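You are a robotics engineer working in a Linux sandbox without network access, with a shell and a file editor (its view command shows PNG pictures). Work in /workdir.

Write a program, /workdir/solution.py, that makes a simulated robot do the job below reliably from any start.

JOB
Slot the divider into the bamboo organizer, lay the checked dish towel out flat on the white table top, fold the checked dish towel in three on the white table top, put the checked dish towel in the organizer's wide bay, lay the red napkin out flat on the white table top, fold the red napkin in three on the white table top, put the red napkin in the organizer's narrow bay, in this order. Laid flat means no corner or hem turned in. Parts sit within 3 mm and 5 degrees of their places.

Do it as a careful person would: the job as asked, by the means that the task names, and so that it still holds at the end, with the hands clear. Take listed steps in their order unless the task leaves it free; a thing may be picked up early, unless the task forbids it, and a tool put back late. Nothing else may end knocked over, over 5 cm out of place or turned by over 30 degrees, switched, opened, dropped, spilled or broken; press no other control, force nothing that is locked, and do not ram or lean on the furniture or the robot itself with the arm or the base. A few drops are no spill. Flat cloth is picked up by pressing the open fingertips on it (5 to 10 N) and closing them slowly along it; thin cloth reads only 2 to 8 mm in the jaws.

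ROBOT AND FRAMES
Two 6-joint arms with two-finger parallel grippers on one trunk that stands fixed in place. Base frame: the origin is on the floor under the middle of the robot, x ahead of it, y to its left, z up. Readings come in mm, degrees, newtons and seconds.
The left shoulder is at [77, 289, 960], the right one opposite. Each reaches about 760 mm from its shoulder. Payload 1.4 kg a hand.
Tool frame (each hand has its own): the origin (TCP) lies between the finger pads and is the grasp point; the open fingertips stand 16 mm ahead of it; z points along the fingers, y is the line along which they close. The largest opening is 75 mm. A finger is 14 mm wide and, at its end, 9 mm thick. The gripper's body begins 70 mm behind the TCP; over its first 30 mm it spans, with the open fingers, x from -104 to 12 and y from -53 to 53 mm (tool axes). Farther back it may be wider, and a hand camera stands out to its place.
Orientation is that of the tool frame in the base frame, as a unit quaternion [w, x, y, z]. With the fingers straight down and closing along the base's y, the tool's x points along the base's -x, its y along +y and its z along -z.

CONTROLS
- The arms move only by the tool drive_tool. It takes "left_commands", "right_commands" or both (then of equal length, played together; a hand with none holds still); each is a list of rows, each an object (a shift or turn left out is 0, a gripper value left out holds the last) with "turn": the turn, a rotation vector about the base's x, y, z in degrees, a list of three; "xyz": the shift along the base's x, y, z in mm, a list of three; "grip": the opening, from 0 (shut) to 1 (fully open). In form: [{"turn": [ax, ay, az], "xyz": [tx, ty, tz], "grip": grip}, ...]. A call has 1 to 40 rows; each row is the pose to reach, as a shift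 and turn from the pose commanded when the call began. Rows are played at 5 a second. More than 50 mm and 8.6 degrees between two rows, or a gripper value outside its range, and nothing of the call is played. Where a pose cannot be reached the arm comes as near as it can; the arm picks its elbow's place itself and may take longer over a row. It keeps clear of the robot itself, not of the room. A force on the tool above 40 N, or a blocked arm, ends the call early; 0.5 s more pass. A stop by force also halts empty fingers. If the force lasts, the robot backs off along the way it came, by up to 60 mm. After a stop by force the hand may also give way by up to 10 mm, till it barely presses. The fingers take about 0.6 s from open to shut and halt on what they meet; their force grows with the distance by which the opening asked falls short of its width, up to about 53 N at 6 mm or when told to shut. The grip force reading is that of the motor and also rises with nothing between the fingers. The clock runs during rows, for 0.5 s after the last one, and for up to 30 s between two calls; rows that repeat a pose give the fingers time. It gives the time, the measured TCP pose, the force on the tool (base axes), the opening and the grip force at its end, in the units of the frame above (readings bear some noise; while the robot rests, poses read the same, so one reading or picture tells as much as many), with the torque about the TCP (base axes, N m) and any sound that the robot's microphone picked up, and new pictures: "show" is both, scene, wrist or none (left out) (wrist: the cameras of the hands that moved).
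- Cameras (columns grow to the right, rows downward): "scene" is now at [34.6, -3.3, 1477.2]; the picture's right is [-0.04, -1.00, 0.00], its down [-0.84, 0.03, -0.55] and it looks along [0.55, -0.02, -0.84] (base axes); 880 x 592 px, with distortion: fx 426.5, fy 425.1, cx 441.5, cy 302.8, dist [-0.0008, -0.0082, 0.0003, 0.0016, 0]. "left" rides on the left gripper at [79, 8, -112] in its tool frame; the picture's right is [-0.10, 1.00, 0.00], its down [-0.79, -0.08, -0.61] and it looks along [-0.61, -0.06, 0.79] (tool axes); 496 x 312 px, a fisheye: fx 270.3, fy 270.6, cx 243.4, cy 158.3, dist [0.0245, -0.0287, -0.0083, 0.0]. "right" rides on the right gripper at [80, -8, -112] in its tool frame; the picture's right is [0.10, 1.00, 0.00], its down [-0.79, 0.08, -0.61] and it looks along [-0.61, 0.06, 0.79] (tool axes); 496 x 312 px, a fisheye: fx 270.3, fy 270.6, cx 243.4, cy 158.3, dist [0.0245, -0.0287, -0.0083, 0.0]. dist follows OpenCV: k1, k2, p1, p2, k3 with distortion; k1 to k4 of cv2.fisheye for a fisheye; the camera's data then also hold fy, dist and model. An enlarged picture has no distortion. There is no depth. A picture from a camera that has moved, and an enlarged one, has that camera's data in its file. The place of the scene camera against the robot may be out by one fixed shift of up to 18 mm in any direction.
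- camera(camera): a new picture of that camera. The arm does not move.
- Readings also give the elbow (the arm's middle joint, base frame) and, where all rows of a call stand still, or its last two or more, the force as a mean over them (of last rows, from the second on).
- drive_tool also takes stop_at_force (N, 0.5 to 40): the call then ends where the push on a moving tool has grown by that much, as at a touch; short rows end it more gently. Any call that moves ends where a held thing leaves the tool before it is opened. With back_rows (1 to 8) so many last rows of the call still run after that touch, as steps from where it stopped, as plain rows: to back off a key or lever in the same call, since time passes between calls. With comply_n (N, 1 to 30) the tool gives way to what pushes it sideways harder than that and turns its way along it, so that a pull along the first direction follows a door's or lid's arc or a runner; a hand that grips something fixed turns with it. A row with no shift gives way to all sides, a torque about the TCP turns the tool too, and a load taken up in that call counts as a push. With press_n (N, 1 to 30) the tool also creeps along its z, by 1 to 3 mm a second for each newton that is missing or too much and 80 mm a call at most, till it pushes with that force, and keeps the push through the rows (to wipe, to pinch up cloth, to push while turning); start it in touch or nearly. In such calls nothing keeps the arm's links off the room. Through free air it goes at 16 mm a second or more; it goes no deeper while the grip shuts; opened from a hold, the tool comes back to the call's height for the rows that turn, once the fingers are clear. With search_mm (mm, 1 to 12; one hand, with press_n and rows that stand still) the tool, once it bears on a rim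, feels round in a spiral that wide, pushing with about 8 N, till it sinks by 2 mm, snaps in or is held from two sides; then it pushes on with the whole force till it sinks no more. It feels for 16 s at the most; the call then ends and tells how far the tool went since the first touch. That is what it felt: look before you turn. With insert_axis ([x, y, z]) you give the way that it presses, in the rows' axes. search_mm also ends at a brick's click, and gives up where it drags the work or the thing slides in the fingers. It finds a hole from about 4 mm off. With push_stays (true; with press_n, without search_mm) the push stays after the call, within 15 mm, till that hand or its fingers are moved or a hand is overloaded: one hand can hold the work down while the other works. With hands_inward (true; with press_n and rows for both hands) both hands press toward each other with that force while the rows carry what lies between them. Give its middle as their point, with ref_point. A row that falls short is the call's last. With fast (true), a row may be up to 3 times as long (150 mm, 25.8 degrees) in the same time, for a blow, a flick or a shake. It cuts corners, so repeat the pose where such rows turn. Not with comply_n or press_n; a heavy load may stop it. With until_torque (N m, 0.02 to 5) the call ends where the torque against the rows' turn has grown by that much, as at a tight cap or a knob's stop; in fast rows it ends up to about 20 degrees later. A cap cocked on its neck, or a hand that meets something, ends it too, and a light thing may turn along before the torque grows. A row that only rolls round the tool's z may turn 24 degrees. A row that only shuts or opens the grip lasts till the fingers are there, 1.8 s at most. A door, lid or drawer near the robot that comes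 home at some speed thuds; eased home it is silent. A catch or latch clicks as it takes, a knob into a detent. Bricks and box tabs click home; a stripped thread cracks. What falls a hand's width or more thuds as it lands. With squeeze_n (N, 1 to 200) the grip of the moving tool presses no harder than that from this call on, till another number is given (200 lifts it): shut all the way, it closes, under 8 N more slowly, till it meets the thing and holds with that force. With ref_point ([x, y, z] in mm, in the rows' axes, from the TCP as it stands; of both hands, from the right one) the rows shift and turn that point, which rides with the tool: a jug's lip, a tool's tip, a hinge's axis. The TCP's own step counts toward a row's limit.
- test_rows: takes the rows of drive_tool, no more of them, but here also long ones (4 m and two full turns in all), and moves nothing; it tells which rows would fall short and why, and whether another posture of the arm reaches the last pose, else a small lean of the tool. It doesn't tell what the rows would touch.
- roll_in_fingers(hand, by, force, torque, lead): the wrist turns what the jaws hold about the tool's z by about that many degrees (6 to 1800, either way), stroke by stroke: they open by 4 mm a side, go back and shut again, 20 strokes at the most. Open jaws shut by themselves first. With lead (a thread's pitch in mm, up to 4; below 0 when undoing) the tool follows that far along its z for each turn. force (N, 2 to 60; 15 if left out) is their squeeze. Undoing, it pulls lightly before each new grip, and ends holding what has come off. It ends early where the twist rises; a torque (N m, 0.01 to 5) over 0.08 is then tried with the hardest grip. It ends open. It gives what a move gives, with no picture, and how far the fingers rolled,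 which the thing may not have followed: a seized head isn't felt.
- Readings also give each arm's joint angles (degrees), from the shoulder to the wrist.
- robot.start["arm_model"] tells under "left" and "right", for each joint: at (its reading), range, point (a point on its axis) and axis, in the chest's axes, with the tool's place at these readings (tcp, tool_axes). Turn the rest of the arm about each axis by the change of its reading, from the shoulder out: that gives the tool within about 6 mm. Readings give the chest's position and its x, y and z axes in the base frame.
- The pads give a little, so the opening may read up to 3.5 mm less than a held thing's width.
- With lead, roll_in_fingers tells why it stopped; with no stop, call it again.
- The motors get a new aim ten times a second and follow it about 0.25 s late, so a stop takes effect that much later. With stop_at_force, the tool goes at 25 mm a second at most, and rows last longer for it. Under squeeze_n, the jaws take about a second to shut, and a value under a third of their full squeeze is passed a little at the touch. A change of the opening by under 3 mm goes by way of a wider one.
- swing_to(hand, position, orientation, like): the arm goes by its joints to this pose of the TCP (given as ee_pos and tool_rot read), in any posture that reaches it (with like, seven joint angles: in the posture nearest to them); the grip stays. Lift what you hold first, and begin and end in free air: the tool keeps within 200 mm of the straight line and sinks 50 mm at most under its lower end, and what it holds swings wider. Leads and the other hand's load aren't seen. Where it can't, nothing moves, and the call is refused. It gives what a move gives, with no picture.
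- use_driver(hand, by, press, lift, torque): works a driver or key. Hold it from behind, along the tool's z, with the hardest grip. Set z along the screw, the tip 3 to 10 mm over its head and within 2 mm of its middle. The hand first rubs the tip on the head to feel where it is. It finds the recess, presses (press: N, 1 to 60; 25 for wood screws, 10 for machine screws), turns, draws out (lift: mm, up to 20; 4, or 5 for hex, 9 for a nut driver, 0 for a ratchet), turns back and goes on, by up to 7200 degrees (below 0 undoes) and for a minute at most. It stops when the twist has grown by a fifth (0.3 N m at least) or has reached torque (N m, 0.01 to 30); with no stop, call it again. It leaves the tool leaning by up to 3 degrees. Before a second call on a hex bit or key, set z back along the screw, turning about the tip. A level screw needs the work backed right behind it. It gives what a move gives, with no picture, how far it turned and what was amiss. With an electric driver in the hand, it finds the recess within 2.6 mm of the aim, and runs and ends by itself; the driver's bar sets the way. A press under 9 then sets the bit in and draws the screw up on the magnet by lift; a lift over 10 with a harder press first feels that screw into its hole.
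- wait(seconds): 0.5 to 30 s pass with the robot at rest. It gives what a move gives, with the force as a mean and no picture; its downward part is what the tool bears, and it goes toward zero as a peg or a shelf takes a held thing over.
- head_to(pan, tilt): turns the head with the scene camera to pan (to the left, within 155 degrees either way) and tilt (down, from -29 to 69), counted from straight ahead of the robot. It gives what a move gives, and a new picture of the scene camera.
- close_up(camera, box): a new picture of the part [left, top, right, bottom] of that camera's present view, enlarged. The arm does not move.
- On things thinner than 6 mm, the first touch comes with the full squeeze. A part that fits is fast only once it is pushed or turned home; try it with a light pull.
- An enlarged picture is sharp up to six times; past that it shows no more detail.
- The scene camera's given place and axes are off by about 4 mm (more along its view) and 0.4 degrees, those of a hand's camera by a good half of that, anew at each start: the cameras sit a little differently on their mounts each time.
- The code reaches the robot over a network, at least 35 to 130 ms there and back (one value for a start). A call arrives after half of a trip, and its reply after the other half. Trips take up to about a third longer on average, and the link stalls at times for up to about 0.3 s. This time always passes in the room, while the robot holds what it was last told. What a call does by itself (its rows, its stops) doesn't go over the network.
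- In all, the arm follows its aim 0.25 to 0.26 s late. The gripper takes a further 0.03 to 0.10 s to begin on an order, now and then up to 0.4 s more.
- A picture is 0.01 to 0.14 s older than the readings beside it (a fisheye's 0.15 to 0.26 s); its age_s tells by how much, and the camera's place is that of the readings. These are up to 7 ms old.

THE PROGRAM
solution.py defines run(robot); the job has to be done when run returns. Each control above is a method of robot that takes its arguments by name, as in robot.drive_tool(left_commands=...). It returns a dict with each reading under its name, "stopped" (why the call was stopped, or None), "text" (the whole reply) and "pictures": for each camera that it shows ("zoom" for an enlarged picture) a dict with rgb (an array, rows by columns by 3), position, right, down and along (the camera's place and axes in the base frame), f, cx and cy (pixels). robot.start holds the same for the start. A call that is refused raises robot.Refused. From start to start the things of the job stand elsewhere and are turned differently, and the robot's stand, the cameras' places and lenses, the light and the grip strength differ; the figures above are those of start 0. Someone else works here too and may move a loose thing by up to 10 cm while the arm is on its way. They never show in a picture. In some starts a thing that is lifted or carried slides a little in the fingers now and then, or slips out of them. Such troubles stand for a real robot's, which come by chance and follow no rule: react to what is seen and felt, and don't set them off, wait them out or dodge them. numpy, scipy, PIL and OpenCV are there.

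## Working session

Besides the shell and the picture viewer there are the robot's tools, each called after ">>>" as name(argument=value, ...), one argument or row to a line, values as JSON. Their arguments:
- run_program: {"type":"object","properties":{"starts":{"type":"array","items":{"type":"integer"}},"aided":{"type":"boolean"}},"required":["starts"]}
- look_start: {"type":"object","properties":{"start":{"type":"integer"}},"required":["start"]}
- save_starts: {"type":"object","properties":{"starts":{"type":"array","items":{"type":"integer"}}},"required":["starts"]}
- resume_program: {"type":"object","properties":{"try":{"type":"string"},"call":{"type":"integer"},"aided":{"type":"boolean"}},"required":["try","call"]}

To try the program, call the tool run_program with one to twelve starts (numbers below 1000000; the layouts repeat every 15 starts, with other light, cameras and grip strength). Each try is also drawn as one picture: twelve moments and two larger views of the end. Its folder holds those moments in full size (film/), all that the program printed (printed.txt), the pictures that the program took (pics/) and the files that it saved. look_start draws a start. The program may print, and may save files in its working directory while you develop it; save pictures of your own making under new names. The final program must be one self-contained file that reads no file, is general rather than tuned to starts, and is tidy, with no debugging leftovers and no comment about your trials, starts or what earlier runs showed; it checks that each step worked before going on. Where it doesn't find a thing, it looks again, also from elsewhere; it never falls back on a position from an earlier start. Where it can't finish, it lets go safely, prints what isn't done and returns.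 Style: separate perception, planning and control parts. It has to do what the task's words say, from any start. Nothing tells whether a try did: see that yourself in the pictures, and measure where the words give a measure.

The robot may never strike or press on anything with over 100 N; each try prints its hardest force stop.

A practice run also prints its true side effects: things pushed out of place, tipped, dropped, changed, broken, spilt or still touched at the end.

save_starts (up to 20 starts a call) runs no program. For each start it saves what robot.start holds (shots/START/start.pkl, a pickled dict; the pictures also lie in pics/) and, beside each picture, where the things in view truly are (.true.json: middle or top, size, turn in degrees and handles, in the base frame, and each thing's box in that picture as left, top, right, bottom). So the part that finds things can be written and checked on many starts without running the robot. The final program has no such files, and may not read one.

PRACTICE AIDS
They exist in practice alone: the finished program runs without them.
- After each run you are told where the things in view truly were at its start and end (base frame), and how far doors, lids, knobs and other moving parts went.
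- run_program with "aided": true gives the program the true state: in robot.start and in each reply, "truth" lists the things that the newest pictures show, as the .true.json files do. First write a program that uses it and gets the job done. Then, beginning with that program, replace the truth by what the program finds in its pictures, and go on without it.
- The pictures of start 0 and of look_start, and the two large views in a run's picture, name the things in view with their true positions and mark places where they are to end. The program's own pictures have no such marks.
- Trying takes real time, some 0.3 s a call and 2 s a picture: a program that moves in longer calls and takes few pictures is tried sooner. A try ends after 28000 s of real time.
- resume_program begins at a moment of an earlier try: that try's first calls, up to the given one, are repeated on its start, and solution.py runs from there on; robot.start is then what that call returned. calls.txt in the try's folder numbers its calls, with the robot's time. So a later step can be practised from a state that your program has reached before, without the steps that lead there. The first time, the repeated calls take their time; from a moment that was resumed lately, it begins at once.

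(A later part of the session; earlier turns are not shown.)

```bash
cd /workdir; cat src/c_plan.py
```

```text
# ---------------------------------------------------------------------------------------------
# Planning
# ---------------------------------------------------------------------------------------------

JOINT_MARGIN, MOST_FACING = 10.0, 125.0
SLIDE_INSET, STRETCH, HEEL, TRAIL = 15.5, 4.5, 5.0, 8.0
PLEAT_WIDTH, PLEAT_INSET, FOLD_LEAN, TAUT = 56.0, 13.0, 28.0, 2.0
OVERHANG = 18.0
WAITING = np.array([330.0, -480.0])
HOVER = 22.0
PARKED = {hand: Pose(np.array([250.0, 400.0 * side, 1005.0]), pointing(25 * side, 5)) for hand, side in SIDE.items()}


def leant_apart(ways, gap=22.0):
    """The waypoints with each hand leant to its own side just as far as the arms need to pass each other."""
    def leant(poses, lean):
        return {hand: pose.turned([1, 0, 0], -SIDE[hand] * lean) for hand, pose in poses.items()}

    if len(ways) < 2:
        return ways
    steps = [dict(zip(ways, poses)) for poses in zip(*ways.values())]
    leans = [next((lean for lean in range(0, 24, 3) if arm_gap(
        {hand: within_reach(hand, pose) for hand, pose in leant(poses, lean).items()}) > gap), 24) for poses in steps]
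    steps = [leant(poses, lean) for poses, lean in zip(steps, ndimage.maximum_filter1d(leans, 3))]
    return {hand: [poses[hand] for poses in steps] for hand in ways}


def exits(poses):
    """Ways up from these poses and out to the hands' own sides, the plainest first."""
    for rise, aside in product((80.0, 35.0), (0.0, 90.0)):
        ways = {}
        for hand, pose in poses.items():
            top = pose.shifted(UP * rise)
            out = at_height(heading(azimuth(hand, pose.tip) + 90 * SIDE[hand]), 0.3) * aside
            ways[hand] = [top, top.shifted(out)]
        yield leant_apart(ways)


def ways_down(goals):
    """Ways to come down on these poses from above, the plainest first."""
    return ({hand: ways[hand][::-1] + [goal] for hand, goal in goals.items()} for ways in exits(goals))


def ways_out(poses):
    """Ways from these poses to the parked ones, the plainest first."""
    high = all(pose.tip[2] > PARKED[hand].tip[2] - 100 for hand, pose in poses.items())
    return ({hand: ways[hand] + [PARKED[hand]] for hand in poses}
            for ways in [{hand: [pose, pose] for hand, pose in poses.items()}] * high + list(exits(poses)))


def clearance(pose, opening, obstacles):
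    return min([box.distance(hand_points(pose, opening)).min() for box in obstacles], default=99.0)


def lowered(pose, level, obstacles):
    """The pose brought down to just over the table, or over what stands on it there."""
    while pose.tip[2] > level + 25 and clearance(pose.shifted(-5 * UP), 30, obstacles) > 12:
        pose = pose.shifted(-5 * UP)
    return pose


def home_sheet(cloth, organizer, rest, front):
    """Where a cloth is to lie flat: beside the organizer, between the table's front edge and the divider's rest."""
    near = np.clip(rest.corners()[:, 0].min() - 18 - cloth.width, front + 8, front + 25 + (TOWEL.width - cloth.width) / 2)
    middle = organizer.corners()[:, 1].max() + 41 + TOWEL.length / 2 + (TOWEL.length - cloth.length) / 4
    return Sheet(np.array([near + cloth.width / 2, middle]), 0.0, cloth.width, cloth.length)


def slide_way(hand, places, level, obstacles):
    """The hand's poses with its fingertips at these places, for as far as it can follow them."""
    def fits(pose):
        return (joint_room(hand, pose) >= JOINT_MARGIN and pose.rot[2, 2] < -np.cos(np.radians(37))
                and clearance(pose, 0, obstacles) > 5)

    def pose_at(place, twist):
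        facing = np.clip(azimuth(hand, place) + twist, -MOST_FACING, MOST_FACING)
        pose = within_reach(hand, Pose(at_height(place, level), pointing(facing, 12)), JOINT_MARGIN + 2)
        return pose.shifted(at_height(HEEL * unit(pose.rot[:2, 2]), 0))

    return max((list(takewhile(fits, (pose_at(place, twist) for place in places))) for twist in (0, 45, -45, 90, -90)), key=len)


def side_by_side(ways):
    """The ways brought to one length and leant apart; None where the arms cannot follow them together."""
    count = max(len(way) for way in ways.values())
    ways = leant_apart({hand: way + way[-1:] * (count - len(way)) for hand, way in ways.items()}, 30)
    apart = len(ways) == 1 or all(arm_gap(dict(zip(ways, poses))) > 25 for poses in zip(*ways.values()))
    return ways if apart and all(joint_room(hand, pose) > JOINT_MARGIN / 2 for hand in ways for pose in ways[hand]) else None


def spans(corners):
    return norm(corners[:, None] - corners)


def disorder(corners, goal):
    """How far four corners are from lying spread out at those of the goal."""
    return np.clip(spans(goal) - spans(corners), 0, None).sum() / 2 + 0.4 * norm(corners - goal).sum()


def dragged(corners, shifts, goal):
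    """Where the corners come to lie when some are shifted and draw the others after them."""
    corners, lengths = corners.copy(), spans(goal)
    for _ in range(8):
        for i, shift in shifts.items():
            corners[i] += shift / 8
        for i, j in permutations(range(4), 2):
            if i not in shifts and norm(corners[i] - corners[j]) > lengths[i, j]:
                corners[i] = corners[j] + unit(corners[i] - corners[j]) * lengths[i, j]
    return corners


def plan_slides(sighting, home, level, obstacles, front, tried):
    """Ways on which fingertips draw one or two corners home, those that spread the cloth most first.

    `tried` counts how often each choice of corners has been used in vain.
    """
    outward = [unit(ahead * home.ahead + across * home.across) for ahead, across in Sheet.SIGNS]
    corners = [sighting.corner_toward(heading(bearing(way) + sighting.turned())) for way in outward]
    points, goal, ways = np.array([corner.point for corner in corners]), home.corners(), {}
    for hand, i in product(SIDE, range(4)):
        start = sighting.inset(corners[i].point, -corners[i].outward, SLIDE_INSET)
        end = goal[i] + np.sqrt(2) * (STRETCH - SLIDE_INSET) * outward[i]
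        if start[0] > front + 8:
            ways[hand, i] = slide_way(hand, np.linspace(start, end, 11), level, obstacles)

    def worth(keys):
        shifts = {i: (goal[i] - points[i]) * (len(ways[hand, i]) - 1) / 10 for hand, i in keys}
        doubt = sum(max(corners[i].flaw - 1.2, 0) * min(norm(shift), 100) / 2 for i, shift in shifts.items())
        strain = np.mean([norm(ways[key][0].tip - FOOT[key[0]]) for key in keys]) / 150
        return (4 * len(keys) - disorder(dragged(points, shifts, goal), goal) - doubt - strain
                - 15 * tried[frozenset(shifts)])

    singles = [key for key in ways if ways[key]]
    pairs = [(a, b) for a, b in combinations(singles, 2) if a[0] != b[0] and norm(points[a[1]] - points[b[1]]) > 100]
    for keys in sorted([(key,) for key in singles] + pairs, key=worth, reverse=True):
        yield frozenset(i for _, i in keys), side_by_side({key[0]: ways[key] for key in keys})


def plan_edge_hang(sighting, home, level, obstacles, front):
    """Ways on which fingertips push most of the cloth over the table's edge and draw it home again, or None."""
    sheet, ways, behind, inside = sighting.sheet, {}, 60.0, 24.0
    for hand, side in SIDE.items():
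        start = sighting.inset(sheet.point(sheet.depth / 2 - behind, side * sheet.span / 2), -side * sheet.across, inside)
        back = home.point(home.depth / 2 - behind + TRAIL, side * (home.span / 2 - inside + 2))
        out = [front + 24, back[1]]
        places = np.vstack([np.linspace(start, out, 7), np.linspace(out, back, 7)[1:]])
        ways[hand] = slide_way(hand, places, level, obstacles)
        if len(ways[hand]) < len(places):
            return None
    return side_by_side(ways)


def plan_quarter_turn(sighting, home, level, obstacles):
    """Ways on which fingertips near two opposite corners swing the cloth round till its left hem is the near one, or None."""
    sheet, ways, shares = sighting.sheet, {}, np.linspace(0, 1, 9)
    drift = home.point(-5, -40) - sheet.centre
    for hand, side in SIDE.items():
        spoke = sheet.point(side * 0.36 * sheet.depth, side * 0.36 * sheet.span) - sheet.centre
        places = [sheet.centre + share * drift + norm(spoke) * heading(bearing(spoke) + share * (94 - sheet.yaw))
                  for share in shares]
        ways[hand] = slide_way(hand, places, level, obstacles)
        if len(ways[hand]) < len(places):
            return None
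    return side_by_side(ways)


@dataclass
class Pinch:
    """Open fingertips come down on both sides of `spot` and close across the bearing `yaw`."""
    spot: np.ndarray
    yaw: float
    pitch: float
    cost: float = 0.0

    def pose(self, height, roll=0.0):
        return Pose(at_height(self.spot, height), pointing(self.yaw, self.pitch, roll))


def pinch_options(hand, spot, facing, level, obstacles, slant=30.0):
    """The ways in which a hand that faces about this bearing can pinch at a spot, the easiest first."""
    options = []
    for skew, pitch in product(np.arange(-slant, slant + 1, 15.0), np.arange(2.0, 38.5, 6.0)):
        pinch = Pinch(np.asarray(spot, float), facing + skew, pitch)
        pose = pinch.pose(level)
        if min(joint_room(hand, pose), joint_room(hand, pinch.pose(level + 25))) < JOINT_MARGIN or stand_room(pose) < 4:
            continue
        room = clearance(pose, PLEAT_WIDTH, obstacles)
        if room > 3:
            pinch.cost = (skew / 15) ** 2 + ((pitch - 28) / 25) ** 2 + max(12 - room, 0) / 12
            options.append(pinch)
    return sorted(options, key=lambda pinch: pinch.cost)


def plan_crease_holds(sighting, level, obstacles):
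    """Pairs of pinches at both ends of the crease a third of the way in from the cloth's left hem, the easiest first."""
    sheet, pairs = sighting.sheet, []
    spots = [sighting.inset(sheet.point(end * sheet.depth / 2, sheet.span / 6), -end * sheet.ahead, PLEAT_INSET) + 3 * sheet.ahead
             for end in (-1, 1)]
    for order in permutations(spots):
        options = [[(pinch, arm_balls(hand, pinch.pose(level + 10))) for pinch in pinch_options(hand, spot, sheet.yaw, level, obstacles)]
                   for hand, spot in zip(SIDE, order)]
        for (left, left_balls), (right, right_balls) in product(*options):
            gap = gap_between(left_balls, right_balls)
            if gap > 14:
                pairs.append((left.cost + right.cost + (max(34 - gap, 0) / 11) ** 2, {"left": left, "right": right}))
    return [pinches for _, pinches in sorted(pairs, key=lambda pair: pair[0])]


def fold_arc(panel):
    """Places (to the left, up, lean) through which the held crease rises by a panel and goes over onto the right hem.

    The rise draws the right hem some way after it, which keeps the end of the arc within reach.
    """
    height, fold = panel - 3, 10 - 0.28 * panel
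    rise = [(0.0, 30.0, 6.0), (10.0, height, 14.0)]
    over = [(fold, height, 18.0), (fold - 0.5 * height, 0.87 * height, 22.0),
            (fold - 0.87 * (height - 8), 0.5 * height, 26.0), (fold - height + 8, 13.0, FOLD_LEAN)]
    return rise, over


def carrying(pinches, sheet, places, level):
    """The hands' ways with the cloth taut between them, through places counted from the pinches.

    The hands lean to the right by up to the given angle, as far as their reach and the other arm allow.
    """
    middle = np.mean([pinch.spot for pinch in pinches.values()], axis=0)
    ways = {hand: [] for hand in pinches}
    for aside, up, most in places:
        poses = {hand: pinch.pose(level + up).shifted(at_height(aside * sheet.across + TAUT * unit(pinch.spot - middle), 0))
                 for hand, pinch in pinches.items()}
        for hand in ("right", "left"):
            choice = [poses[hand].turned(at_height(sheet.ahead, 0), lean) for lean in np.arange(most, -30.0, -3.0)]
            poses[hand] = max(choice, key=lambda pose: 5 * min(joint_room(hand, pose), JOINT_MARGIN)
                              + (hand == "left") * min(arm_gap({**poses, hand: pose}), 26))
            ways[hand].append(poses[hand])
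    return ways


def plan_overhang(sighting, level, obstacles, front):
    """The way on which the right fingertips square the folded strip and draw its end out over the table's edge, or None."""
    sheet, behind = sighting.sheet, 55.0
    start = sighting.inset(sheet.point(-sheet.depth / 2, 0), sheet.ahead, 0) + behind * sheet.ahead
    end = [front - OVERHANG - TRAIL + behind, sheet.centre[1]]
    way = slide_way("right", np.linspace(start, end, 3), level, obstacles)
    if len(way) < 3:
        return None
    return {"right": [Pose(pose.tip, way[0].turned(UP, -sheet.yaw * i / 2).rot) for i, pose in enumerate(way)]}


def scooping(edge):
    """Poses and openings by which the near finger dips below the table's edge, comes up under the strip and clamps it."""
    poses, widths = [], []
    for ahead, up, width, roll in ((-33, 45, 75, 25), (-33, -19, 75, 25), (-10, -21, 75, 31), (-8, -7, 55, 31),
                                   (-5, 6, 30, 31), (0, 10, 12, 31), (4, 11, 0, 31)):
        rot = pointing(90, 0, -roll)
        poses.append(Pose(edge + [ahead, 0, up] - rot[:, 1] * width / 2, rot))
        widths.append(width)
    return poses, widths


def stowing_ways(edge, cloth, hanging, bay, level):
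    """Lift the strip by its end, let it down before the table, draw it in over the bay's near wall and wipe the held end flat.

    `hanging` is the strip's length from the fingertips on. Its layers spring apart as it hangs; the wall shuts them again.
    """
    def holding(point, yaw, least_roll):
        choice = [Pose(point, pointing(yaw + across, 0, -roll)) for across in (90, 82, 74) for roll in np.arange(least_roll, 60.0, 2.0)]
        return max(choice, key=lambda pose: min(joint_room("right", pose), JOINT_MARGIN))

    def in_line(ahead, height, least_roll=0):
        return holding(at_height(bay.point(ahead, 0), level + height), bay.yaw, least_roll)

    wall, end = -bay.depth / 2, hanging - cloth.width / 2
    before = min(wall - 30, (edge[:2] - bay.centre)[0] - 42)
    rising = [holding(edge + [ahead, 0, height], 0, 31) for ahead, height in ((10, 0.3 * hanging), (60, hanging + 20))]
    crossing = [holding(edge + [50, -30, hanging + 75], 0, 31), in_line(wall - 20, hanging + 75, 24)]
    laying = [in_line(before + 10, hanging + 50), in_line(before, hanging), in_line(before, 120), in_line(wall - 40, 98, -20),
              in_line(wall + 60, 92, -20), in_line(end - 70, 55, -10), in_line(end - 20, 30), in_line(end, 20)]
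    wiping = [in_line(min(end + 35, -wall - 36), height) for height in (26, 90)]
    return rising, crossing, laying, wiping


def plan_nudge(sighting, bay, shift, level):
    """The way on which the right fingertips draw a strip that lies in its bay by this shift, or None."""
    height = DIVIDER_SIZE[2] + ORGANIZER_FLOOR
    walls = [Box.standing(bay.point(ahead * bay.depth, across * bay.span), level, bay.yaw, np.array([bay.depth, bay.span, height]))
             for ahead, across in ((1, 0), (-1, 0), (0, 1), (0, -1))]
    for lead in np.arange(85.0, 0.0, -15.0):
        start = bay.point((sighting.sheet.centre - bay.centre) @ bay.ahead + lead * unit(shift) @ bay.ahead, 0)
        way = slide_way("right", np.linspace(start, start + shift + TRAIL / 2 * unit(shift), 3), level + 8, walls)
        if len(way) == 3:
            return {"right": way}
    return None


@dataclass
class DividerGrasp:
    """The open hand at the divider's top edge, the shut hand, and the divider as it then stands."""
    open_pose: Pose
    shut_pose: Pose
    divider: Box


def plan_divider_grasp(divider):
    """Grip the top edge near its middle; where the arm must lean across the divider, this tips toward the hand."""
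    along = at_height(heading(wrap(divider.yaw - 50, 180) + 50), 0)
    away, yaw = np.cross(along, UP), bearing(along)
    leans = [turn(-along, lean) for lean in range(0, 58, 2)]
    best = np.inf, None
    for pitch, offset in product((28.0, 20.0), (0.0, 12.0, 24.0)):
        rot, top = pointing(yaw, pitch), divider.point([0, 0, DIVIDER_SIZE[2] / 2]) - along * offset
        hinge = top - away * REST_SIZE[1] / 2 - UP * (DIVIDER_SIZE[2] + REST_FLOOR)
        opened = [Pose(top - lean @ (13 * UP + 10 * (lean @ away)[2] * away), lean @ rot) for lean in leans]
        shut = [Pose(hinge + lean @ (top - 23 * UP - hinge), lean @ rot) for lean in leans]
        first, second = (next((i for i, pose in enumerate(poses) if joint_room("right", pose) > 5), np.inf)
                         for poses in (opened, shut))
        if first + second + offset / 10 < best[0]:
            tipped = Box(hinge + leans[second] @ (divider.centre - hinge), leans[second] @ turn(UP, yaw), DIVIDER_SIZE)
            best = first + second + offset / 10, DividerGrasp(opened[first], shut[second], tipped)
    return best[1]


def entering(seat, depth, tilt=4.5):
    """The tilted divider on its slanting way into the slot, with its near, lower corner `depth` under the rim.

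    That corner enters between the ribs and meets the near wall before the far end comes down.
    """
    corner, gap = DIVIDER_SIZE * [-0.5, 0, -0.5], 3.2 - min(depth, 28) / 3.6
    return seat.moved([gap + ORGANIZER_WALL - ORGANIZER_SIZE[0] / 2, 0, corner[2] + RIM - depth], pitch=-tilt).moved(-corner)


class Carried:
    """A box in a hand."""

    def __init__(self, pose, box):
        self.offset, self.rot, self.size = (box.centre - pose.tip) @ pose.rot, pose.rot.T @ box.rot, box.size

    def box(self, pose):
        return Box(pose.tip + pose.rot @ self.offset, pose.rot @ self.rot, self.size)

    def pose(self, box):
        rot = box.rot @ self.rot.T
        return Pose(box.centre - rot @ self.offset, rot)
```

```bash
cd /workdir; cat src/d_ctl.py src/e_retry.py
```

```text
# ---------------------------------------------------------------------------------------------
# Control
# ---------------------------------------------------------------------------------------------

FAST, CARRY, SLOW = 210.0, 120.0, 40.0
PRESS_GIVE = 1.8
PLANNED_GAP, LEAST_GAP = 11.0, 2.0
ROWS_PER_SECOND, ROWS_PER_CALL, ROW_TURN = 5.0, 40, 7.5
DOWN_SPEEDS, OUT_SPEEDS = [FAST, CARRY, CARRY], [CARRY, FAST, FAST]


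class Arms:
    """Both arms, moved in true poses and kept clear of each other."""

    def __init__(self, robot):
        self.robot = robot
        self.state = dict(robot.start)
        self.settled = True
        self.errors = {hand: ArmErrors(hand) for hand in SIDE}

    def call(self, control, **arguments):
        try:
            reply = getattr(self.robot, control)(**arguments)
        except self.robot.Refused as refusal:
            raise Setback(f"{control} was refused: {refusal}") from refusal
        self.state.update(reply)
        self.settled = control == "wait" or (self.settled and control not in ("drive_tool", "swing_to"))
        return reply

    def reading(self, hand):
        w, x, y, z = self.state[hand + "_tool_rot"]
        rot = Rotation.from_quat([x, y, z, w]).as_matrix()
        return Pose(np.array(self.state[hand + "_ee_pos"]) + FINGER_REACH * rot[:, 2], rot)

    def pose(self, hand):
        return self.errors[hand].correct(self.reading(hand))

    def force(self, hand):
        return np.array(self.state[hand + "_wrist_force"], float)

    def opening(self, hand):
        return self.state[hand + "_opening"]

    def hand_picture(self, hand):
        """A picture from the hand's camera, taken once the hand is at rest."""
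        if not self.settled:
            self.call("wait", seconds=0.8)
        data = self.call("camera", camera=hand)["pictures"][hand]
        return Picture(data).remount(self.reading(hand), self.pose(hand), self.errors[hand].camera)

    def aim(self, hand, pose):
        """The reading at which the hand truly stands at the pose, leant if reaching needs it."""
        return within_reach(hand, self.errors[hand].correct(pose, -1), 4.0)

    def play(self, rows, grips=None, heed_slips=True, **options):
        """Drive through read poses, one a row; gives why it stopped early, or None.

        `grips` gives a hand one opening (mm), or one for each row.
        """
        count, first, origins = len(next(iter(rows.values()))), 0, None
        while first < count:
            origins, last, commands = origins or {hand: self.reading(hand) for hand in rows}, first + ROWS_PER_CALL, {}
            for hand, poses in rows.items():
                lines = [{"xyz": (pose.tcp - origins[hand].tcp).tolist(),
                          "turn": turn_between(origins[hand].rot, pose.rot).tolist()} for pose in poses[first:last]]
                if grips and hand in grips:
                    for line, width in zip(lines, np.broadcast_to(grips[hand], count)[first:]):
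                        line["grip"] = float(width / FULL_OPENING)
                commands[hand + "_commands"] = lines
            reply = self.call("drive_tool", **commands, **options)
            if reply["stopped"] and (heed_slips or "left the tool" not in reply["stopped"]):
                return reply["stopped"]
            short = re.search(r"(?:as far as the arm can:|stopped in) row (\d+)", reply["text"])
            first = first + int(short.group(1)) if short else min(last, count)
            origins = None if short else {hand: poses[first - 1] for hand, poses in rows.items()}
        return None

    def readings(self):
        return {hand: self.reading(hand) for hand in SIDE}

    def corrected(self, readings):
        return {hand: self.errors[hand].correct(pose) for hand, pose in readings.items()}

    def route(self, ways, speed, start=None):
        """Rows through the waypoints, at these speeds (mm/s) for the legs, eased in and out."""
        track, clock = [start or self.readings()], [0.0]
        here = self.corrected(track[0])
        legs = len(next(iter(ways.values())))
        for leg, leg_speed in enumerate(np.broadcast_to(speed, legs)):
            goal = {hand: ways[hand][leg] for hand in ways}
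            parts = 1 + int(max(max(norm(goal[h].tip - here[h].tip) / 25, norm(turn_between(here[h].rot, goal[h].rot)) / 8)
                                for h in ways))
            for part in range(1, parts + 1):
                last, step = track[-1], {h: self.aim(h, here[h].toward(goal[h], part / parts)) for h in ways}
                clock.append(clock[-1] + 1e-3 + max(
                    max(norm(step[h].tcp - last[h].tcp) * ROWS_PER_SECOND / leg_speed,
                        norm(turn_between(last[h].rot, step[h].rot)) / ROW_TURN) for h in ways))
                track.append(step)
            here = goal
        count, paces = 0, np.zeros(0)
        while paces.sum() < clock[-1]:
            count += 1
            paces = np.minimum(1.0, 0.45 * np.minimum(np.arange(count) + 1, count - np.arange(count)))
        marks = np.interp(np.cumsum(paces) * clock[-1] / paces.sum(), clock, np.arange(len(clock)))
        firsts = np.minimum(marks.astype(int), len(track) - 2)
        return {h: [track[i][h].toward(track[i + 1][h], mark - i) for i, mark in zip(firsts, marks)] for h in ways}

    def passable(self, rows, start, gap=LEAST_GAP):
        """Whether the arms keep this far apart and within their joints' ranges on these rows."""
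        standing = self.corrected(start)
        least_gap = min(gap, arm_gap(standing) - 5)
        least_room = min(-4.0, *(joint_room(hand, start[hand]) - 3 for hand in rows))
        return all(arm_gap({**standing, **self.corrected(row)}) > least_gap
                   and all(joint_room(hand, pose) > least_room for hand, pose in row.items())
                   for row in (dict(zip(rows, poses)) for poses in zip(*rows.values())))

    def after(self, start, ways, speed, gap):
        """The readings at the end of these ways; None where the arms cannot pass along them."""
        rows = self.route(ways, speed, start)
        return {**start, **{hand: poses[-1] for hand, poses in rows.items()}} if self.passable(rows, start, gap) else None

    def find_moves(self, start, choice, poses, speed, gap=PLANNED_GAP):
        """Passable ways out of `choice(poses)`, for the hands together or else in turn, and the readings after them."""
        for groups in [[list(poses)]] + [[[hand], [OTHER[hand]]] for hand in poses if len(poses) > 1]:
            moves, now = [], start
            for group in groups:
                trials = ((ways, self.after(now, ways, speed, gap)) for ways in choice({hand: poses[hand] for hand in group}))
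                ways, now = next((trial for trial in trials if trial[1]), (None, None))
                if not now:
                    break
                moves.append(ways)
            else:
                return moves, now
        return None, None

    def can_follow(self, ways):
        """Whether the hands can come down on these ways, follow them and draw back again."""
        if not ways:
            return False
        now = self.find_moves(self.readings(), ways_down, {h: way[0].shifted(UP * HOVER) for h, way in ways.items()}, DOWN_SPEEDS)[1]
        now = now and self.after(now, {hand: way + [way[-1].shifted(UP * HOVER)] for hand, way in ways.items()}, CARRY, PLANNED_GAP)
        return bool(now and self.find_moves(now, ways_out, self.corrected({h: now[h] for h in ways}), OUT_SPEEDS)[1])

    def move(self, ways, speed=FAST, grips=None, hold=0, **options):
        """Move hands through lists of true poses; a Setback if they cannot pass or do not arrive."""
        rows = {hand: poses + poses[-1:] * hold for hand, poses in self.route(ways, speed).items()}
        if not self.passable(rows, self.readings()):
            raise Setback("the arms cannot pass along their ways")
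        stopped = self.play(rows, grips, **options)
        if stopped and "left the tool" in stopped:
            raise Setback("the held thing slipped out")
        if stopped:
            raise Setback(stopped)
        if max(norm(self.reading(hand).tip - rows[hand][-1].tip) for hand in rows) > 50:
            raise Setback("a hand did not arrive")

    def shift(self, shifts, speed=SLOW, **options):
        self.move({hand: [self.pose(hand).shifted(shift)] for hand, shift in shifts.items()}, speed, **options)

    def stand(self, hands, rows, grips=None, **options):
        return self.play({hand: [self.reading(hand)] * rows for hand in hands}, grips, **options)

    def get_there(self, choice, poses, speed, **options):
        moves = next(filter(None, (self.find_moves(self.readings(), choice, poses, speed, gap)[0]
                                   for gap in (2 * PLANNED_GAP, PLANNED_GAP, LEAST_GAP + 2))), None)
        if not moves:
            raise Setback("the arms find no way past each other")
        for ways in moves:
            self.move(ways, speed, **options)

    def hover(self, goals, opening):
        """Come down from above to just over these poses."""
        self.get_there(ways_down, {hand: goal.shifted(UP * HOVER) for hand, goal in goals.items()}, DOWN_SPEEDS,
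                       grips=dict.fromkeys(goals, opening), hold=1)

    def park(self):
        """Rise and draw back out of the scene camera's view; where no way is found, the arms swing back by their joints."""
        def away():
            return {hand: self.pose(hand) for hand in SIDE if norm(self.pose(hand).tip - PARKED[hand].tip) > 40}

        with suppress(Setback):
            if away():
                self.get_there(ways_out, away(), OUT_SPEEDS, heed_slips=False)
        for hand in list(away()) * 2:
            with suppress(Setback):
                if hand in away():
                    self.swing_back(hand)
        if away():
            raise Setback("the arms cannot draw back")
        for errors in self.errors.values():
            errors.trim[:] = 0

    def swing_back(self, hand):
        log('swing back', hand)  # dev
        with suppress(Setback):
            self.play({hand: [self.reading(hand).shifted(UP * height) for height in range(15, 121, 15)]}, heed_slips=False)
        goal = self.aim(hand, PARKED[hand])
        x, y, z, w = Rotation.from_matrix(goal.rot).as_quat()
        self.call("swing_to", hand=hand, position=goal.tcp.tolist(), orientation=[w, x, y, z],
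                  like=list(self.robot.start[hand + "_joint angles"]))

    def touch_down(self, hands, press):
        """Let the fingertips sink till they bear on what is below them with about `press` newtons."""
        for _ in range(12):
            before = {hand: self.reading(hand).tip[2] for hand in hands}
            self.press({hand: [self.reading(hand)] * 4 for hand in hands}, press)
            if all(before[h] - self.reading(h).tip[2] < 2 or self.force(h)[2] > max(0.8 * press, 5) for h in hands):
                return
        raise Setback("the fingers meet nothing below them")

    def press(self, rows, press, grips=None):
        """Play rows while the fingertips keep pressing down."""
        stopped = self.play(rows, grips, heed_slips=False, press_n=press, insert_axis=[0, 0, -1])
        if stopped:
            raise Setback(stopped)

    def slide(self, ways, press, speed=80.0):
        """Draw the fingertips, which rest at the ways' beginnings, along them with a light push."""
        offsets = {hand: self.pose(hand).tip - way[0].tip for hand, way in ways.items()}
        rows = self.route({hand: [pose.shifted(offsets[hand]) for pose in way[1:]] for hand, way in ways.items()}, speed)
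        self.press({hand: poses + poses[-1:] * 2 for hand, poses in rows.items()}, press)
        self.shift({hand: UP * 18 for hand in ways}, 60)

    def work_through(self, hand, poses, widths, rows=4):
        """Move a hand through these poses with an opening for each, in so many rows from one to the next."""
        shares = np.arange(1, rows + 1) / rows
        steps = [self.aim(hand, start.toward(end, share)) for start, end in zip(poses, poses[1:]) for share in shares]
        grips = [start + (end - start) * share for start, end in zip(widths, widths[1:]) for share in shares]
        stopped = self.play({hand: steps + steps[-1:] * 3}, {hand: grips + grips[-1:] * 3}, heed_slips=False)
        if stopped:
            raise Setback(stopped)

    def work_fingers(self, hands, widths, press):
        """Take the pressing fingers through these openings, with a slight creep that keeps the joints from sticking."""
        rows = {hand: [self.reading(hand).shifted(0.3 * row * at_height(self.reading(hand).rot[:2, 1], 0))
                       for row in range(len(widths))] for hand in hands}
        self.press(rows, press, dict.fromkeys(hands, widths))

    def gather(self, hands, press):
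        """Shut the open fingertips slowly along the cloth that they press on, and lift a little."""
        self.work_fingers(hands, PLEAT_WIDTH * np.array([0.8, 0.6, 0.4, 0.2, 0, 0]), press)
        self.play(self.route({hand: [self.pose(hand).shifted(UP * 12)] for hand in hands}, 30))

    def smooth_out(self, hands, press=6.0):
        """Let go by undoing the pinch, which presses the gathered cloth flat again."""
        self.touch_down(hands, press)
        self.work_fingers(hands, PLEAT_WIDTH * np.array([0.2, 0.4, 0.6, 0.8, 1, 1, 1]), press)
        self.shift({hand: UP * 25 for hand in hands}, 60)


def let_go(station):
    """Lower whatever the hands hold to just over what lies below, open them and draw back."""
    arms = station.arms
    holding = [hand for hand in SIDE if 0.45 < arms.opening(hand) < 15]
    if holding:
        with suppress(Setback):
            arms.move({hand: [lowered(arms.pose(hand), station.level, station.obstacles)] for hand in holding}, 80)
        arms.stand(holding, 3, dict.fromkeys(holding, 30), heed_slips=False)
    arms.park()


def retry(station, count, step, *arguments):
    """Try a step up to `count` times, letting go in between."""
    for _ in range(count - 1):
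        try:
            return step(station, *arguments)
        except Setback:
            let_go(station)
    return step(station, *arguments)
```

```bash
cd /workdir; cat src/e_look.py src/f_div.py
```

```text
# ---------------------------------------------------------------------------------------------
# Looking about
# ---------------------------------------------------------------------------------------------

class Station:
    """The robot at its table: it looks, and keeps what it has found."""
    GAZES = ((0.0, 56.0), (-25.0, 54.0), (25.0, 54.0), (0.0, 44.0))

    def __init__(self, robot):
        self.arms = Arms(robot)
        self.gaze = self.scene = self.organizer = self.rest = self.front = self.slot = None
        self.level, self.camera_shift = TABLE_HEIGHT, np.zeros(3)

    @property
    def obstacles(self):
        return [box for box in (self.organizer, self.rest) if box]

    def scene_picture(self, data):
        return Picture({**data, "position": data["position"] - self.camera_shift})

    def overview(self):
        self.scene = self.scene_picture(self.arms.call("camera", camera="scene")["pictures"]["scene"])
        return self.scene

    def close_up(self, points, margin=10):
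        pixels, size = self.scene.project(np.array(points, float)), np.array(self.scene.rgb.shape[1::-1])
        box = np.r_[np.clip(pixels.min(0) - margin, 0, size - 20), np.clip(pixels.max(0) + margin, 20, size)]
        return self.scene_picture(self.arms.call("close_up", camera="scene", box=[int(v) for v in box])["pictures"]["zoom"])

    def whole_view(self):
        return TopView(self.scene, (200, -650), (950, 600), self.level, 3.0)

    def look_for(self, find, *what):
        """Find a thing in a new picture; where it is not found, look again with the head turned."""
        for gaze in self.GAZES:
            if gaze != self.gaze:
                self.arms.call("head_to", pan=gaze[0], tilt=gaze[1])
                self.gaze = gaze
            self.overview()
            try:
                return find(*what)
            except Setback:
                if gaze == self.GAZES[-1]:
                    raise

    def search(self, find, *what):
        """Take the hands out of the view and look for a thing."""
        self.arms.park()
        return self.look_for(find, *what)

    def fit_organizer(self, x, y, yaw):
        """The organizer near a guess, the length of its outline that agrees, and the picture of it."""
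        picture = self.close_up(Box.standing([x, y], self.level, yaw, ORGANIZER_SIZE + 20).corners())
        values, agreeing = fit_boxes(picture, lambda v: [Box.standing(v[:2], v[3], v[2], ORGANIZER_SIZE)],
                                     [x, y, yaw, self.level], [20, 20, 5, 0.01 if self.organizer else 15], 30)
        log('organizer', values[:2] - D['off'][:2], values[2], agreeing)  # dev
        return Box.standing(values[:2], values[3], values[2], ORGANIZER_SIZE), agreeing, picture

    def find_organizer(self):
        """Fit the organizer where it last stood, else wherever a wooden patch of its size shows."""
        guesses = [[*box.centre[:2], box.yaw] for box in [self.organizer] if box]
        for centre, sides, yaw in wood_patches(self.whole_view(), self.scene.origin, 45):
            if norm(sides - ORGANIZER_SIZE[:2] - 20) < 70:
                guesses.append([*centre, wrap(yaw, 90)])
        for guess in guesses:
            box, agreeing, picture = self.fit_organizer(*guess)
            if agreeing > 600:
                self.organizer, self.level = box, box.foot
                return picture
        raise Setback("the organizer is not in view")

    def organizer_stays(self):
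        """Whether the organizer still stands where it did; an arm may hide part of it."""
        self.overview()
        box, agreeing, _ = self.fit_organizer(*self.organizer.centre[:2], self.organizer.yaw)
        return agreeing > 300 and norm(box.corners() - self.organizer.corners()).max() < 4

    def follow_organizer(self):
        """Keep track of the organizer while an arm hides part of it; tells whether it is seen well enough."""
        self.overview()
        box, agreeing, _ = self.fit_organizer(*self.organizer.centre[:2], self.organizer.yaw)
        shift = norm(box.corners() - self.organizer.corners()).max()
        if agreeing > 550 and shift > 1.5:
            self.organizer = box
        return agreeing > 550 or (agreeing > 300 and shift < 4)

    def survey(self):
        """Find the organizer, the side of its slot and the table's front edge."""
        picture = self.find_organizer()
        self.slot = slot_side(picture, self.organizer)
        self.front = front_edge(self.whole_view())

    def recentre(self):
        """Put the error that both arms seem to share down to the place of the scene camera."""
        poses = {hand: Pose(np.array([430.0, 80 * side, self.level]), pointing(-30 * side, 10)) for hand, side in SIDE.items()}
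        shift = np.mean([pose.tip - poses[hand].tip for hand, pose in self.arms.corrected(poses).items()], axis=0)
        for errors in self.arms.errors.values():
            errors.values[6:9] -= shift
        self.organizer.centre = self.organizer.centre - shift
        self.camera_shift, self.level, self.front = self.camera_shift + shift, self.level - shift[2], self.front - shift[0]
        D['off'] = D['off'] - shift; log('recentre', shift, D['off'])  # dev

    def loose_wood(self):
        return wood_patches(self.whole_view(), self.scene.origin, 6, self.organizer)

    def find_divider(self):
        """The divider where it stands, in its rest or in the organizer."""
        for centre, sides, yaw in self.loose_wood():
            if 200 < sides[0] < 360 and 25 < sides[1] < 110:
                guess = [*centre, yaw, 0]
                picture = self.close_up(divider_in_rest(guess, self.level)[0].corners(), 20)
                values, agreeing = fit_boxes(picture, lambda v: divider_in_rest(v, self.level), guess, [20, 20, 5, 20], 25)
                if agreeing > 380:
                    divider, self.rest = divider_in_rest(values, self.level)
                    return divider
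        picture = self.find_organizer()
        guesses = [self.seat().moved([0, aside, abs(pitch) / 7.5 * RIM / 2], pitch) for aside in (-10, 0, 10) for pitch in (-7.5, 0, 7.5)]
        guesses += [self.slantwise()] + standing_places(picture, self.organizer)
        divider, agreeing = max((fit_divider(picture, guess, 8) for guess in guesses), key=lambda fit: fit[1])
        log('in organizer', self.seat().offset(divider), divider.yaw, agreeing)  # dev
        if agreeing < 280:
            raise Setback("the divider is not in view")
        return divider

    def find_rest(self):
        """Note where the empty rest stands, if it shows."""
        for centre, sides, yaw in self.loose_wood():
            if norm(sides - REST_SIZE[:2] - 12) < 30:
                picture = self.close_up(Box.standing(centre, self.level, yaw, REST_SIZE + 30).corners())
                values, agreeing = fit_boxes(picture, lambda v: [Box.standing(v[:2], self.level, v[2], REST_SIZE)],
                                             [*centre, yaw], [10, 10, 5], 15)
                if agreeing > 150:
                    self.rest = Box.standing(values[:2], self.level, values[2], REST_SIZE)

    def measure_divider(self, guess, gate):
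        self.overview()
        return fit_divider(self.close_up(guess.corners(), 15 + gate // 2), guess, gate)

    def measure_held_divider(self, guess):
        hand_picture = self.arms.hand_picture("right")
        self.overview()
        return fit_held_divider(hand_picture, self.close_up(guess.corners(), 25), guess, self.organizer)

    def seat(self):
        """The divider as it stands in the slot."""
        height = ORGANIZER_FLOOR + (DIVIDER_SIZE[2] - ORGANIZER_SIZE[2]) / 2
        return Box(self.organizer.point([0, self.slot * SLOT_OFFSET, height]), self.organizer.rot, DIVIDER_SIZE)

    def slantwise(self):
        """The divider as it stands free on the organizer's floor, from corner to corner."""
        return self.seat().moved([0, -self.slot * SLOT_OFFSET, 0], yaw=40)

    def check_seated(self):
        """A Setback unless the divider's outline fits the slot better than with an end left on the rim."""
        self.find_organizer()
        seat = self.seat()
        picture = self.close_up(seat.corners(), 25)
        seen, agreeing = fit_divider(picture, seat, 8)
        raised = max(fit_divider(picture, seat.moved(UP * RIM / 2, pitch), 8)[1] for pitch in (-7.5, 7.5))
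        log('seated', seat.offset(seen), agreeing, raised)  # dev
        if agreeing < max(200, raised) or abs(seat.offset(seen)[1]) > 2.5:
            raise Setback("the divider is not seen in the slot")

    def bay(self, cloth):
        """The floor of the bay that the cloth belongs in."""
        side = -self.slot if cloth.wide_bay else self.slot
        wall = side * (ORGANIZER_SIZE[1] / 2 - ORGANIZER_WALL)
        divider = self.slot * SLOT_OFFSET + side * DIVIDER_SIZE[1] / 2
        return Sheet(self.organizer.point([0, (wall + divider) / 2, 0])[:2], self.organizer.yaw,
                     ORGANIZER_SIZE[0] - 2 * ORGANIZER_WALL, abs(wall - divider))

    def home(self, cloth):
        return home_sheet(cloth, self.organizer, self.rest, self.front)

    def find_cloth(self, cloth, height=1.0):
        """The cloth's outline, taken to lie this high over the table."""
        view = TopView(self.scene, (200, -650), (950, 600), self.level + height, 3.0)
        lines = view.outlines(view.cloth_mask(cloth), 1500)
        if not lines:
            raise Setback(f"the {cloth.name} is not in view")
        points = np.vstack([line for line in lines if norm(line.mean(0) - lines[0].mean(0)) < cloth.length])
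        low, high = points.min(0) - 35, points.max(0) + 35
        picture = self.close_up([[x, y, self.level + height] for x in (low[0], high[0]) for y in (low[1], high[1])], 0)
        self.picture = picture  # dev
        view = TopView(picture, low, high, self.level + height)
        lines = view.outlines(view.cloth_mask(cloth), 1500)
        if not lines:
            raise Setback(f"the {cloth.name} is not clear in the picture")
        return Sighting(cloth, view, lines[0])

    def free_spot(self, wish):
        """The bare place on the table nearest to `wish`."""
        view = self.whole_view()
        bare = view.seen & (np.abs(view.warm) < 0.2) & (view.light > -0.7)
        places = view.points[view.morph(view.morph(bare, cv2.MORPH_CLOSE, 3), cv2.MORPH_ERODE, 36)][:, :2]
        if not len(places):
            raise Setback("there is no bare place on the table")
        return places[np.argmin(norm(places - wish))]


# ---------------------------------------------------------------------------------------------
# The job: getting ready and slotting the divider
# ---------------------------------------------------------------------------------------------

def calibrate(station, hand):
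    """Learn an arm's errors from its camera's views of the organizer and a touch on the table."""
    arms, views = station.arms, []
    errors = arms.errors[hand] = ArmErrors(hand)
    station.search(station.find_organizer)
    centre, spot = station.organizer.centre, station.free_spot([360, 130 * SIDE[hand] + 50])
    if norm(centre - FOOT[hand]) < 600:
        stands = [(-155, 0, 250, 0, 8), (-35, 0, 160, 0, 0), (-90, 110, 170, -25, 0), (-10, 220, 130, -75, 0)]
    else:
        stands = [(-130, 340, 170, -60, 20), (0, 320, 130, -85, 20), (-5, 220, 130, -70, 30), (-90, 200, 190, -55, 35)]
    for x, y, height, yaw, pitch in stands:
        tip = at_height(centre[:2] + [x, y], station.level + height)
        arms.move({hand: [Pose(tip, pointing(yaw, pitch))]}, grips={hand: 0}, hold=1)
        views.append((arms.reading(hand), arms.hand_picture(hand)))
    errors.camera = np.median([camera_slip(picture, pose) for pose, picture in views], axis=0)
    for pose, picture in views:
        picture.remount(pose, pose, errors.camera)
    fit_arm_errors(errors, views, [], station.organizer)
    down = Pose(at_height(spot, station.level), pointing(azimuth(hand, spot)))
    arms.move({hand: [down.shifted(UP * 130), down.shifted(UP * 22)]}, [FAST, CARRY])
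    arms.touch_down([hand], 7)
    fit_arm_errors(errors, views, [arms.reading(hand)], station.organizer)
    arms.shift({hand: UP * 15})
    if not station.search(station.organizer_stays):
        raise Setback("the organizer has moved")


def get_ready(station):
    station.search(station.survey)
    for hand in ("right", "left"):
        retry(station, 3, calibrate, hand)
    station.recentre()


def take_divider(station):
    """Grip the divider's top edge and lift it; gives it as carried."""
    arms = station.arms
    divider = station.search(station.find_divider)
    grasp = plan_divider_grasp(divider)
    if grasp is None:
        raise Setback("the divider is out of reach")
    back = -grasp.open_pose.rot[:, 2]
    hover = grasp.open_pose.shifted(25 * (back + UP))
    arms.move({"right": [hover.shifted(70 * UP + 40 * back), hover]}, [FAST, CARRY], {"right": 46}, hold=2)
    seen, agreeing = station.measure_divider(divider, 6)
    if agreeing < 60 or abs(divider.offset(seen)[1]) > 3:
        raise Setback("the divider has moved")
    for _ in range(2):
        arms.move({"right": [grasp.open_pose]}, SLOW, hold=1)
    closing = [arms.aim("right", grasp.open_pose.toward(grasp.shut_pose, share)) for share in np.arange(1, 7) / 6]
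    arms.play({"right": closing}, {"right": [42, 38, 34, 30, 26, 22]})
    held, upward = grasp.shut_pose, grasp.divider.rot[:, 2]
    for _ in range(4):
        arms.move({"right": [held]}, SLOW, hold=2)
        arms.stand(["right"], 5, {"right": [17, 12, 6, 0, 0]})
        log('closed', arms.opening("right"), (arms.pose("right").tip - held.tip) @ grasp.divider.rot)  # dev
        if arms.opening("right") > 11:
            held = held.shifted(5 * upward)
        elif arms.opening("right") > 4 and (arms.pose("right").tip - held.tip) @ upward < 4:
            break
        arms.stand(["right"], 2, {"right": 22})
    else:
        raise Setback("the fingers do not shut well on the divider")
    arms.move({"right": [held.shifted(UP * 30), held.shifted(UP * 100)]}, [25, CARRY])
    return Carried(held, grasp.divider)


def holds_divider(arms):
    return 4 < arms.opening("right") < 11


def bring(arms, carried, boxes, speed, hold=0):
    """Carry the divider through these places."""
    if not holds_divider(arms):
        raise Setback("the divider is not in the hand")
    arms.move({"right": [carried.pose(box) for box in boxes]}, speed, hold=hold)


def stand_slantwise(station, carried):
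    """Press the carried divider on the organizer's floor, which levels it; gives it as carried then."""
    arms = station.arms
    for _ in range(3):
        bring(arms, carried, [station.slantwise().moved(UP * 110)], CARRY)
        if station.follow_organizer():
            break
        bring(arms, carried, [Box.standing(WAITING, station.level + 170, 0, DIVIDER_SIZE)], CARRY, hold=2)
        station.look_for(station.find_organizer)
    slantwise = station.slantwise()
    bring(arms, carried, [slantwise.moved(UP * 12)], CARRY, hold=1)
    arms.touch_down(["right"], 6)
    touching = arms.pose("right").shifted(UP * PRESS_GIVE)
    box = carried.box(touching)
    return Carried(touching, box.moved(UP * (slantwise.centre - box.centre), pitch=np.degrees(np.arcsin(box.rot[2, 0]))))


def true_up(station, carried):
    """Level the carried divider, then look how it hangs over the slot."""
    carried, arms = stand_slantwise(station, carried), station.arms
    bring(arms, carried, [carried.box(arms.pose("right")).moved(UP * (RIM + 27))], CARRY)
    bring(arms, carried, [entering(station.seat(), depth) for depth in (-32, -12)], [CARRY, SLOW], hold=2)
    seen = station.measure_held_divider(carried.box(arms.pose("right")))
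    log('trued', carried.box(arms.pose("right")).offset(seen), seen.yaw - carried.box(arms.pose("right")).yaw)  # dev
    return Carried(arms.pose("right"), seen)


def ease_in(station, carried, aside):
    """Lead the divider's near end into the slot and let the far end follow; tells whether it reached the floor."""
    arms, seat = station.arms, station.seat().moved([0, aside, 0])
    for _ in range(4):
        bring(arms, carried, [entering(seat, -30), entering(seat, -7)], SLOW, hold=2)
        log('hover', entering(seat, -7).offset(carried.box(arms.pose("right"))))  # dev
        if norm(entering(seat, -7).offset(carried.box(arms.pose("right")))[:2]) < 1.2:
            break
    tlog(station, 'hover')  # dev
    bring(arms, carried, [entering(seat, 28), entering(seat, 31, 0)], 20)
    log('down', entering(seat, 31, 0).offset(carried.box(arms.pose("right"))))  # dev
    for press in (6, 10):
        arms.touch_down(["right"], press)
        offset = seat.offset(carried.box(arms.pose("right")))
        log('pressed', press, offset); tlog(station, 'press')  # dev
        if not 0.5 < offset[2] < 7:
            break
    return offset[2] < 5 and abs(offset[1]) < 6


def insert_divider(station):
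    """Take the divider and seat it in the organizer's slot."""
    arms, carried = station.arms, take_divider(station)
    for aside in (0, 0, -2, 2):
        try:
            if ease_in(station, true_up(station, carried), aside):
                break
        except Setback:
            if not holds_divider(arms):
                raise
        arms.shift({"right": UP * max(station.level + 125 - arms.pose("right").tip[2], 0)}, 25)
    else:
        stand_slantwise(station, carried)
    arms.stand(["right"], 2, {"right": 30})
    arms.shift({"right": UP * 50}, 80)
    station.search(station.check_seated)


def slot_divider(station):
    retry(station, 4, insert_divider)
    station.find_rest()
```

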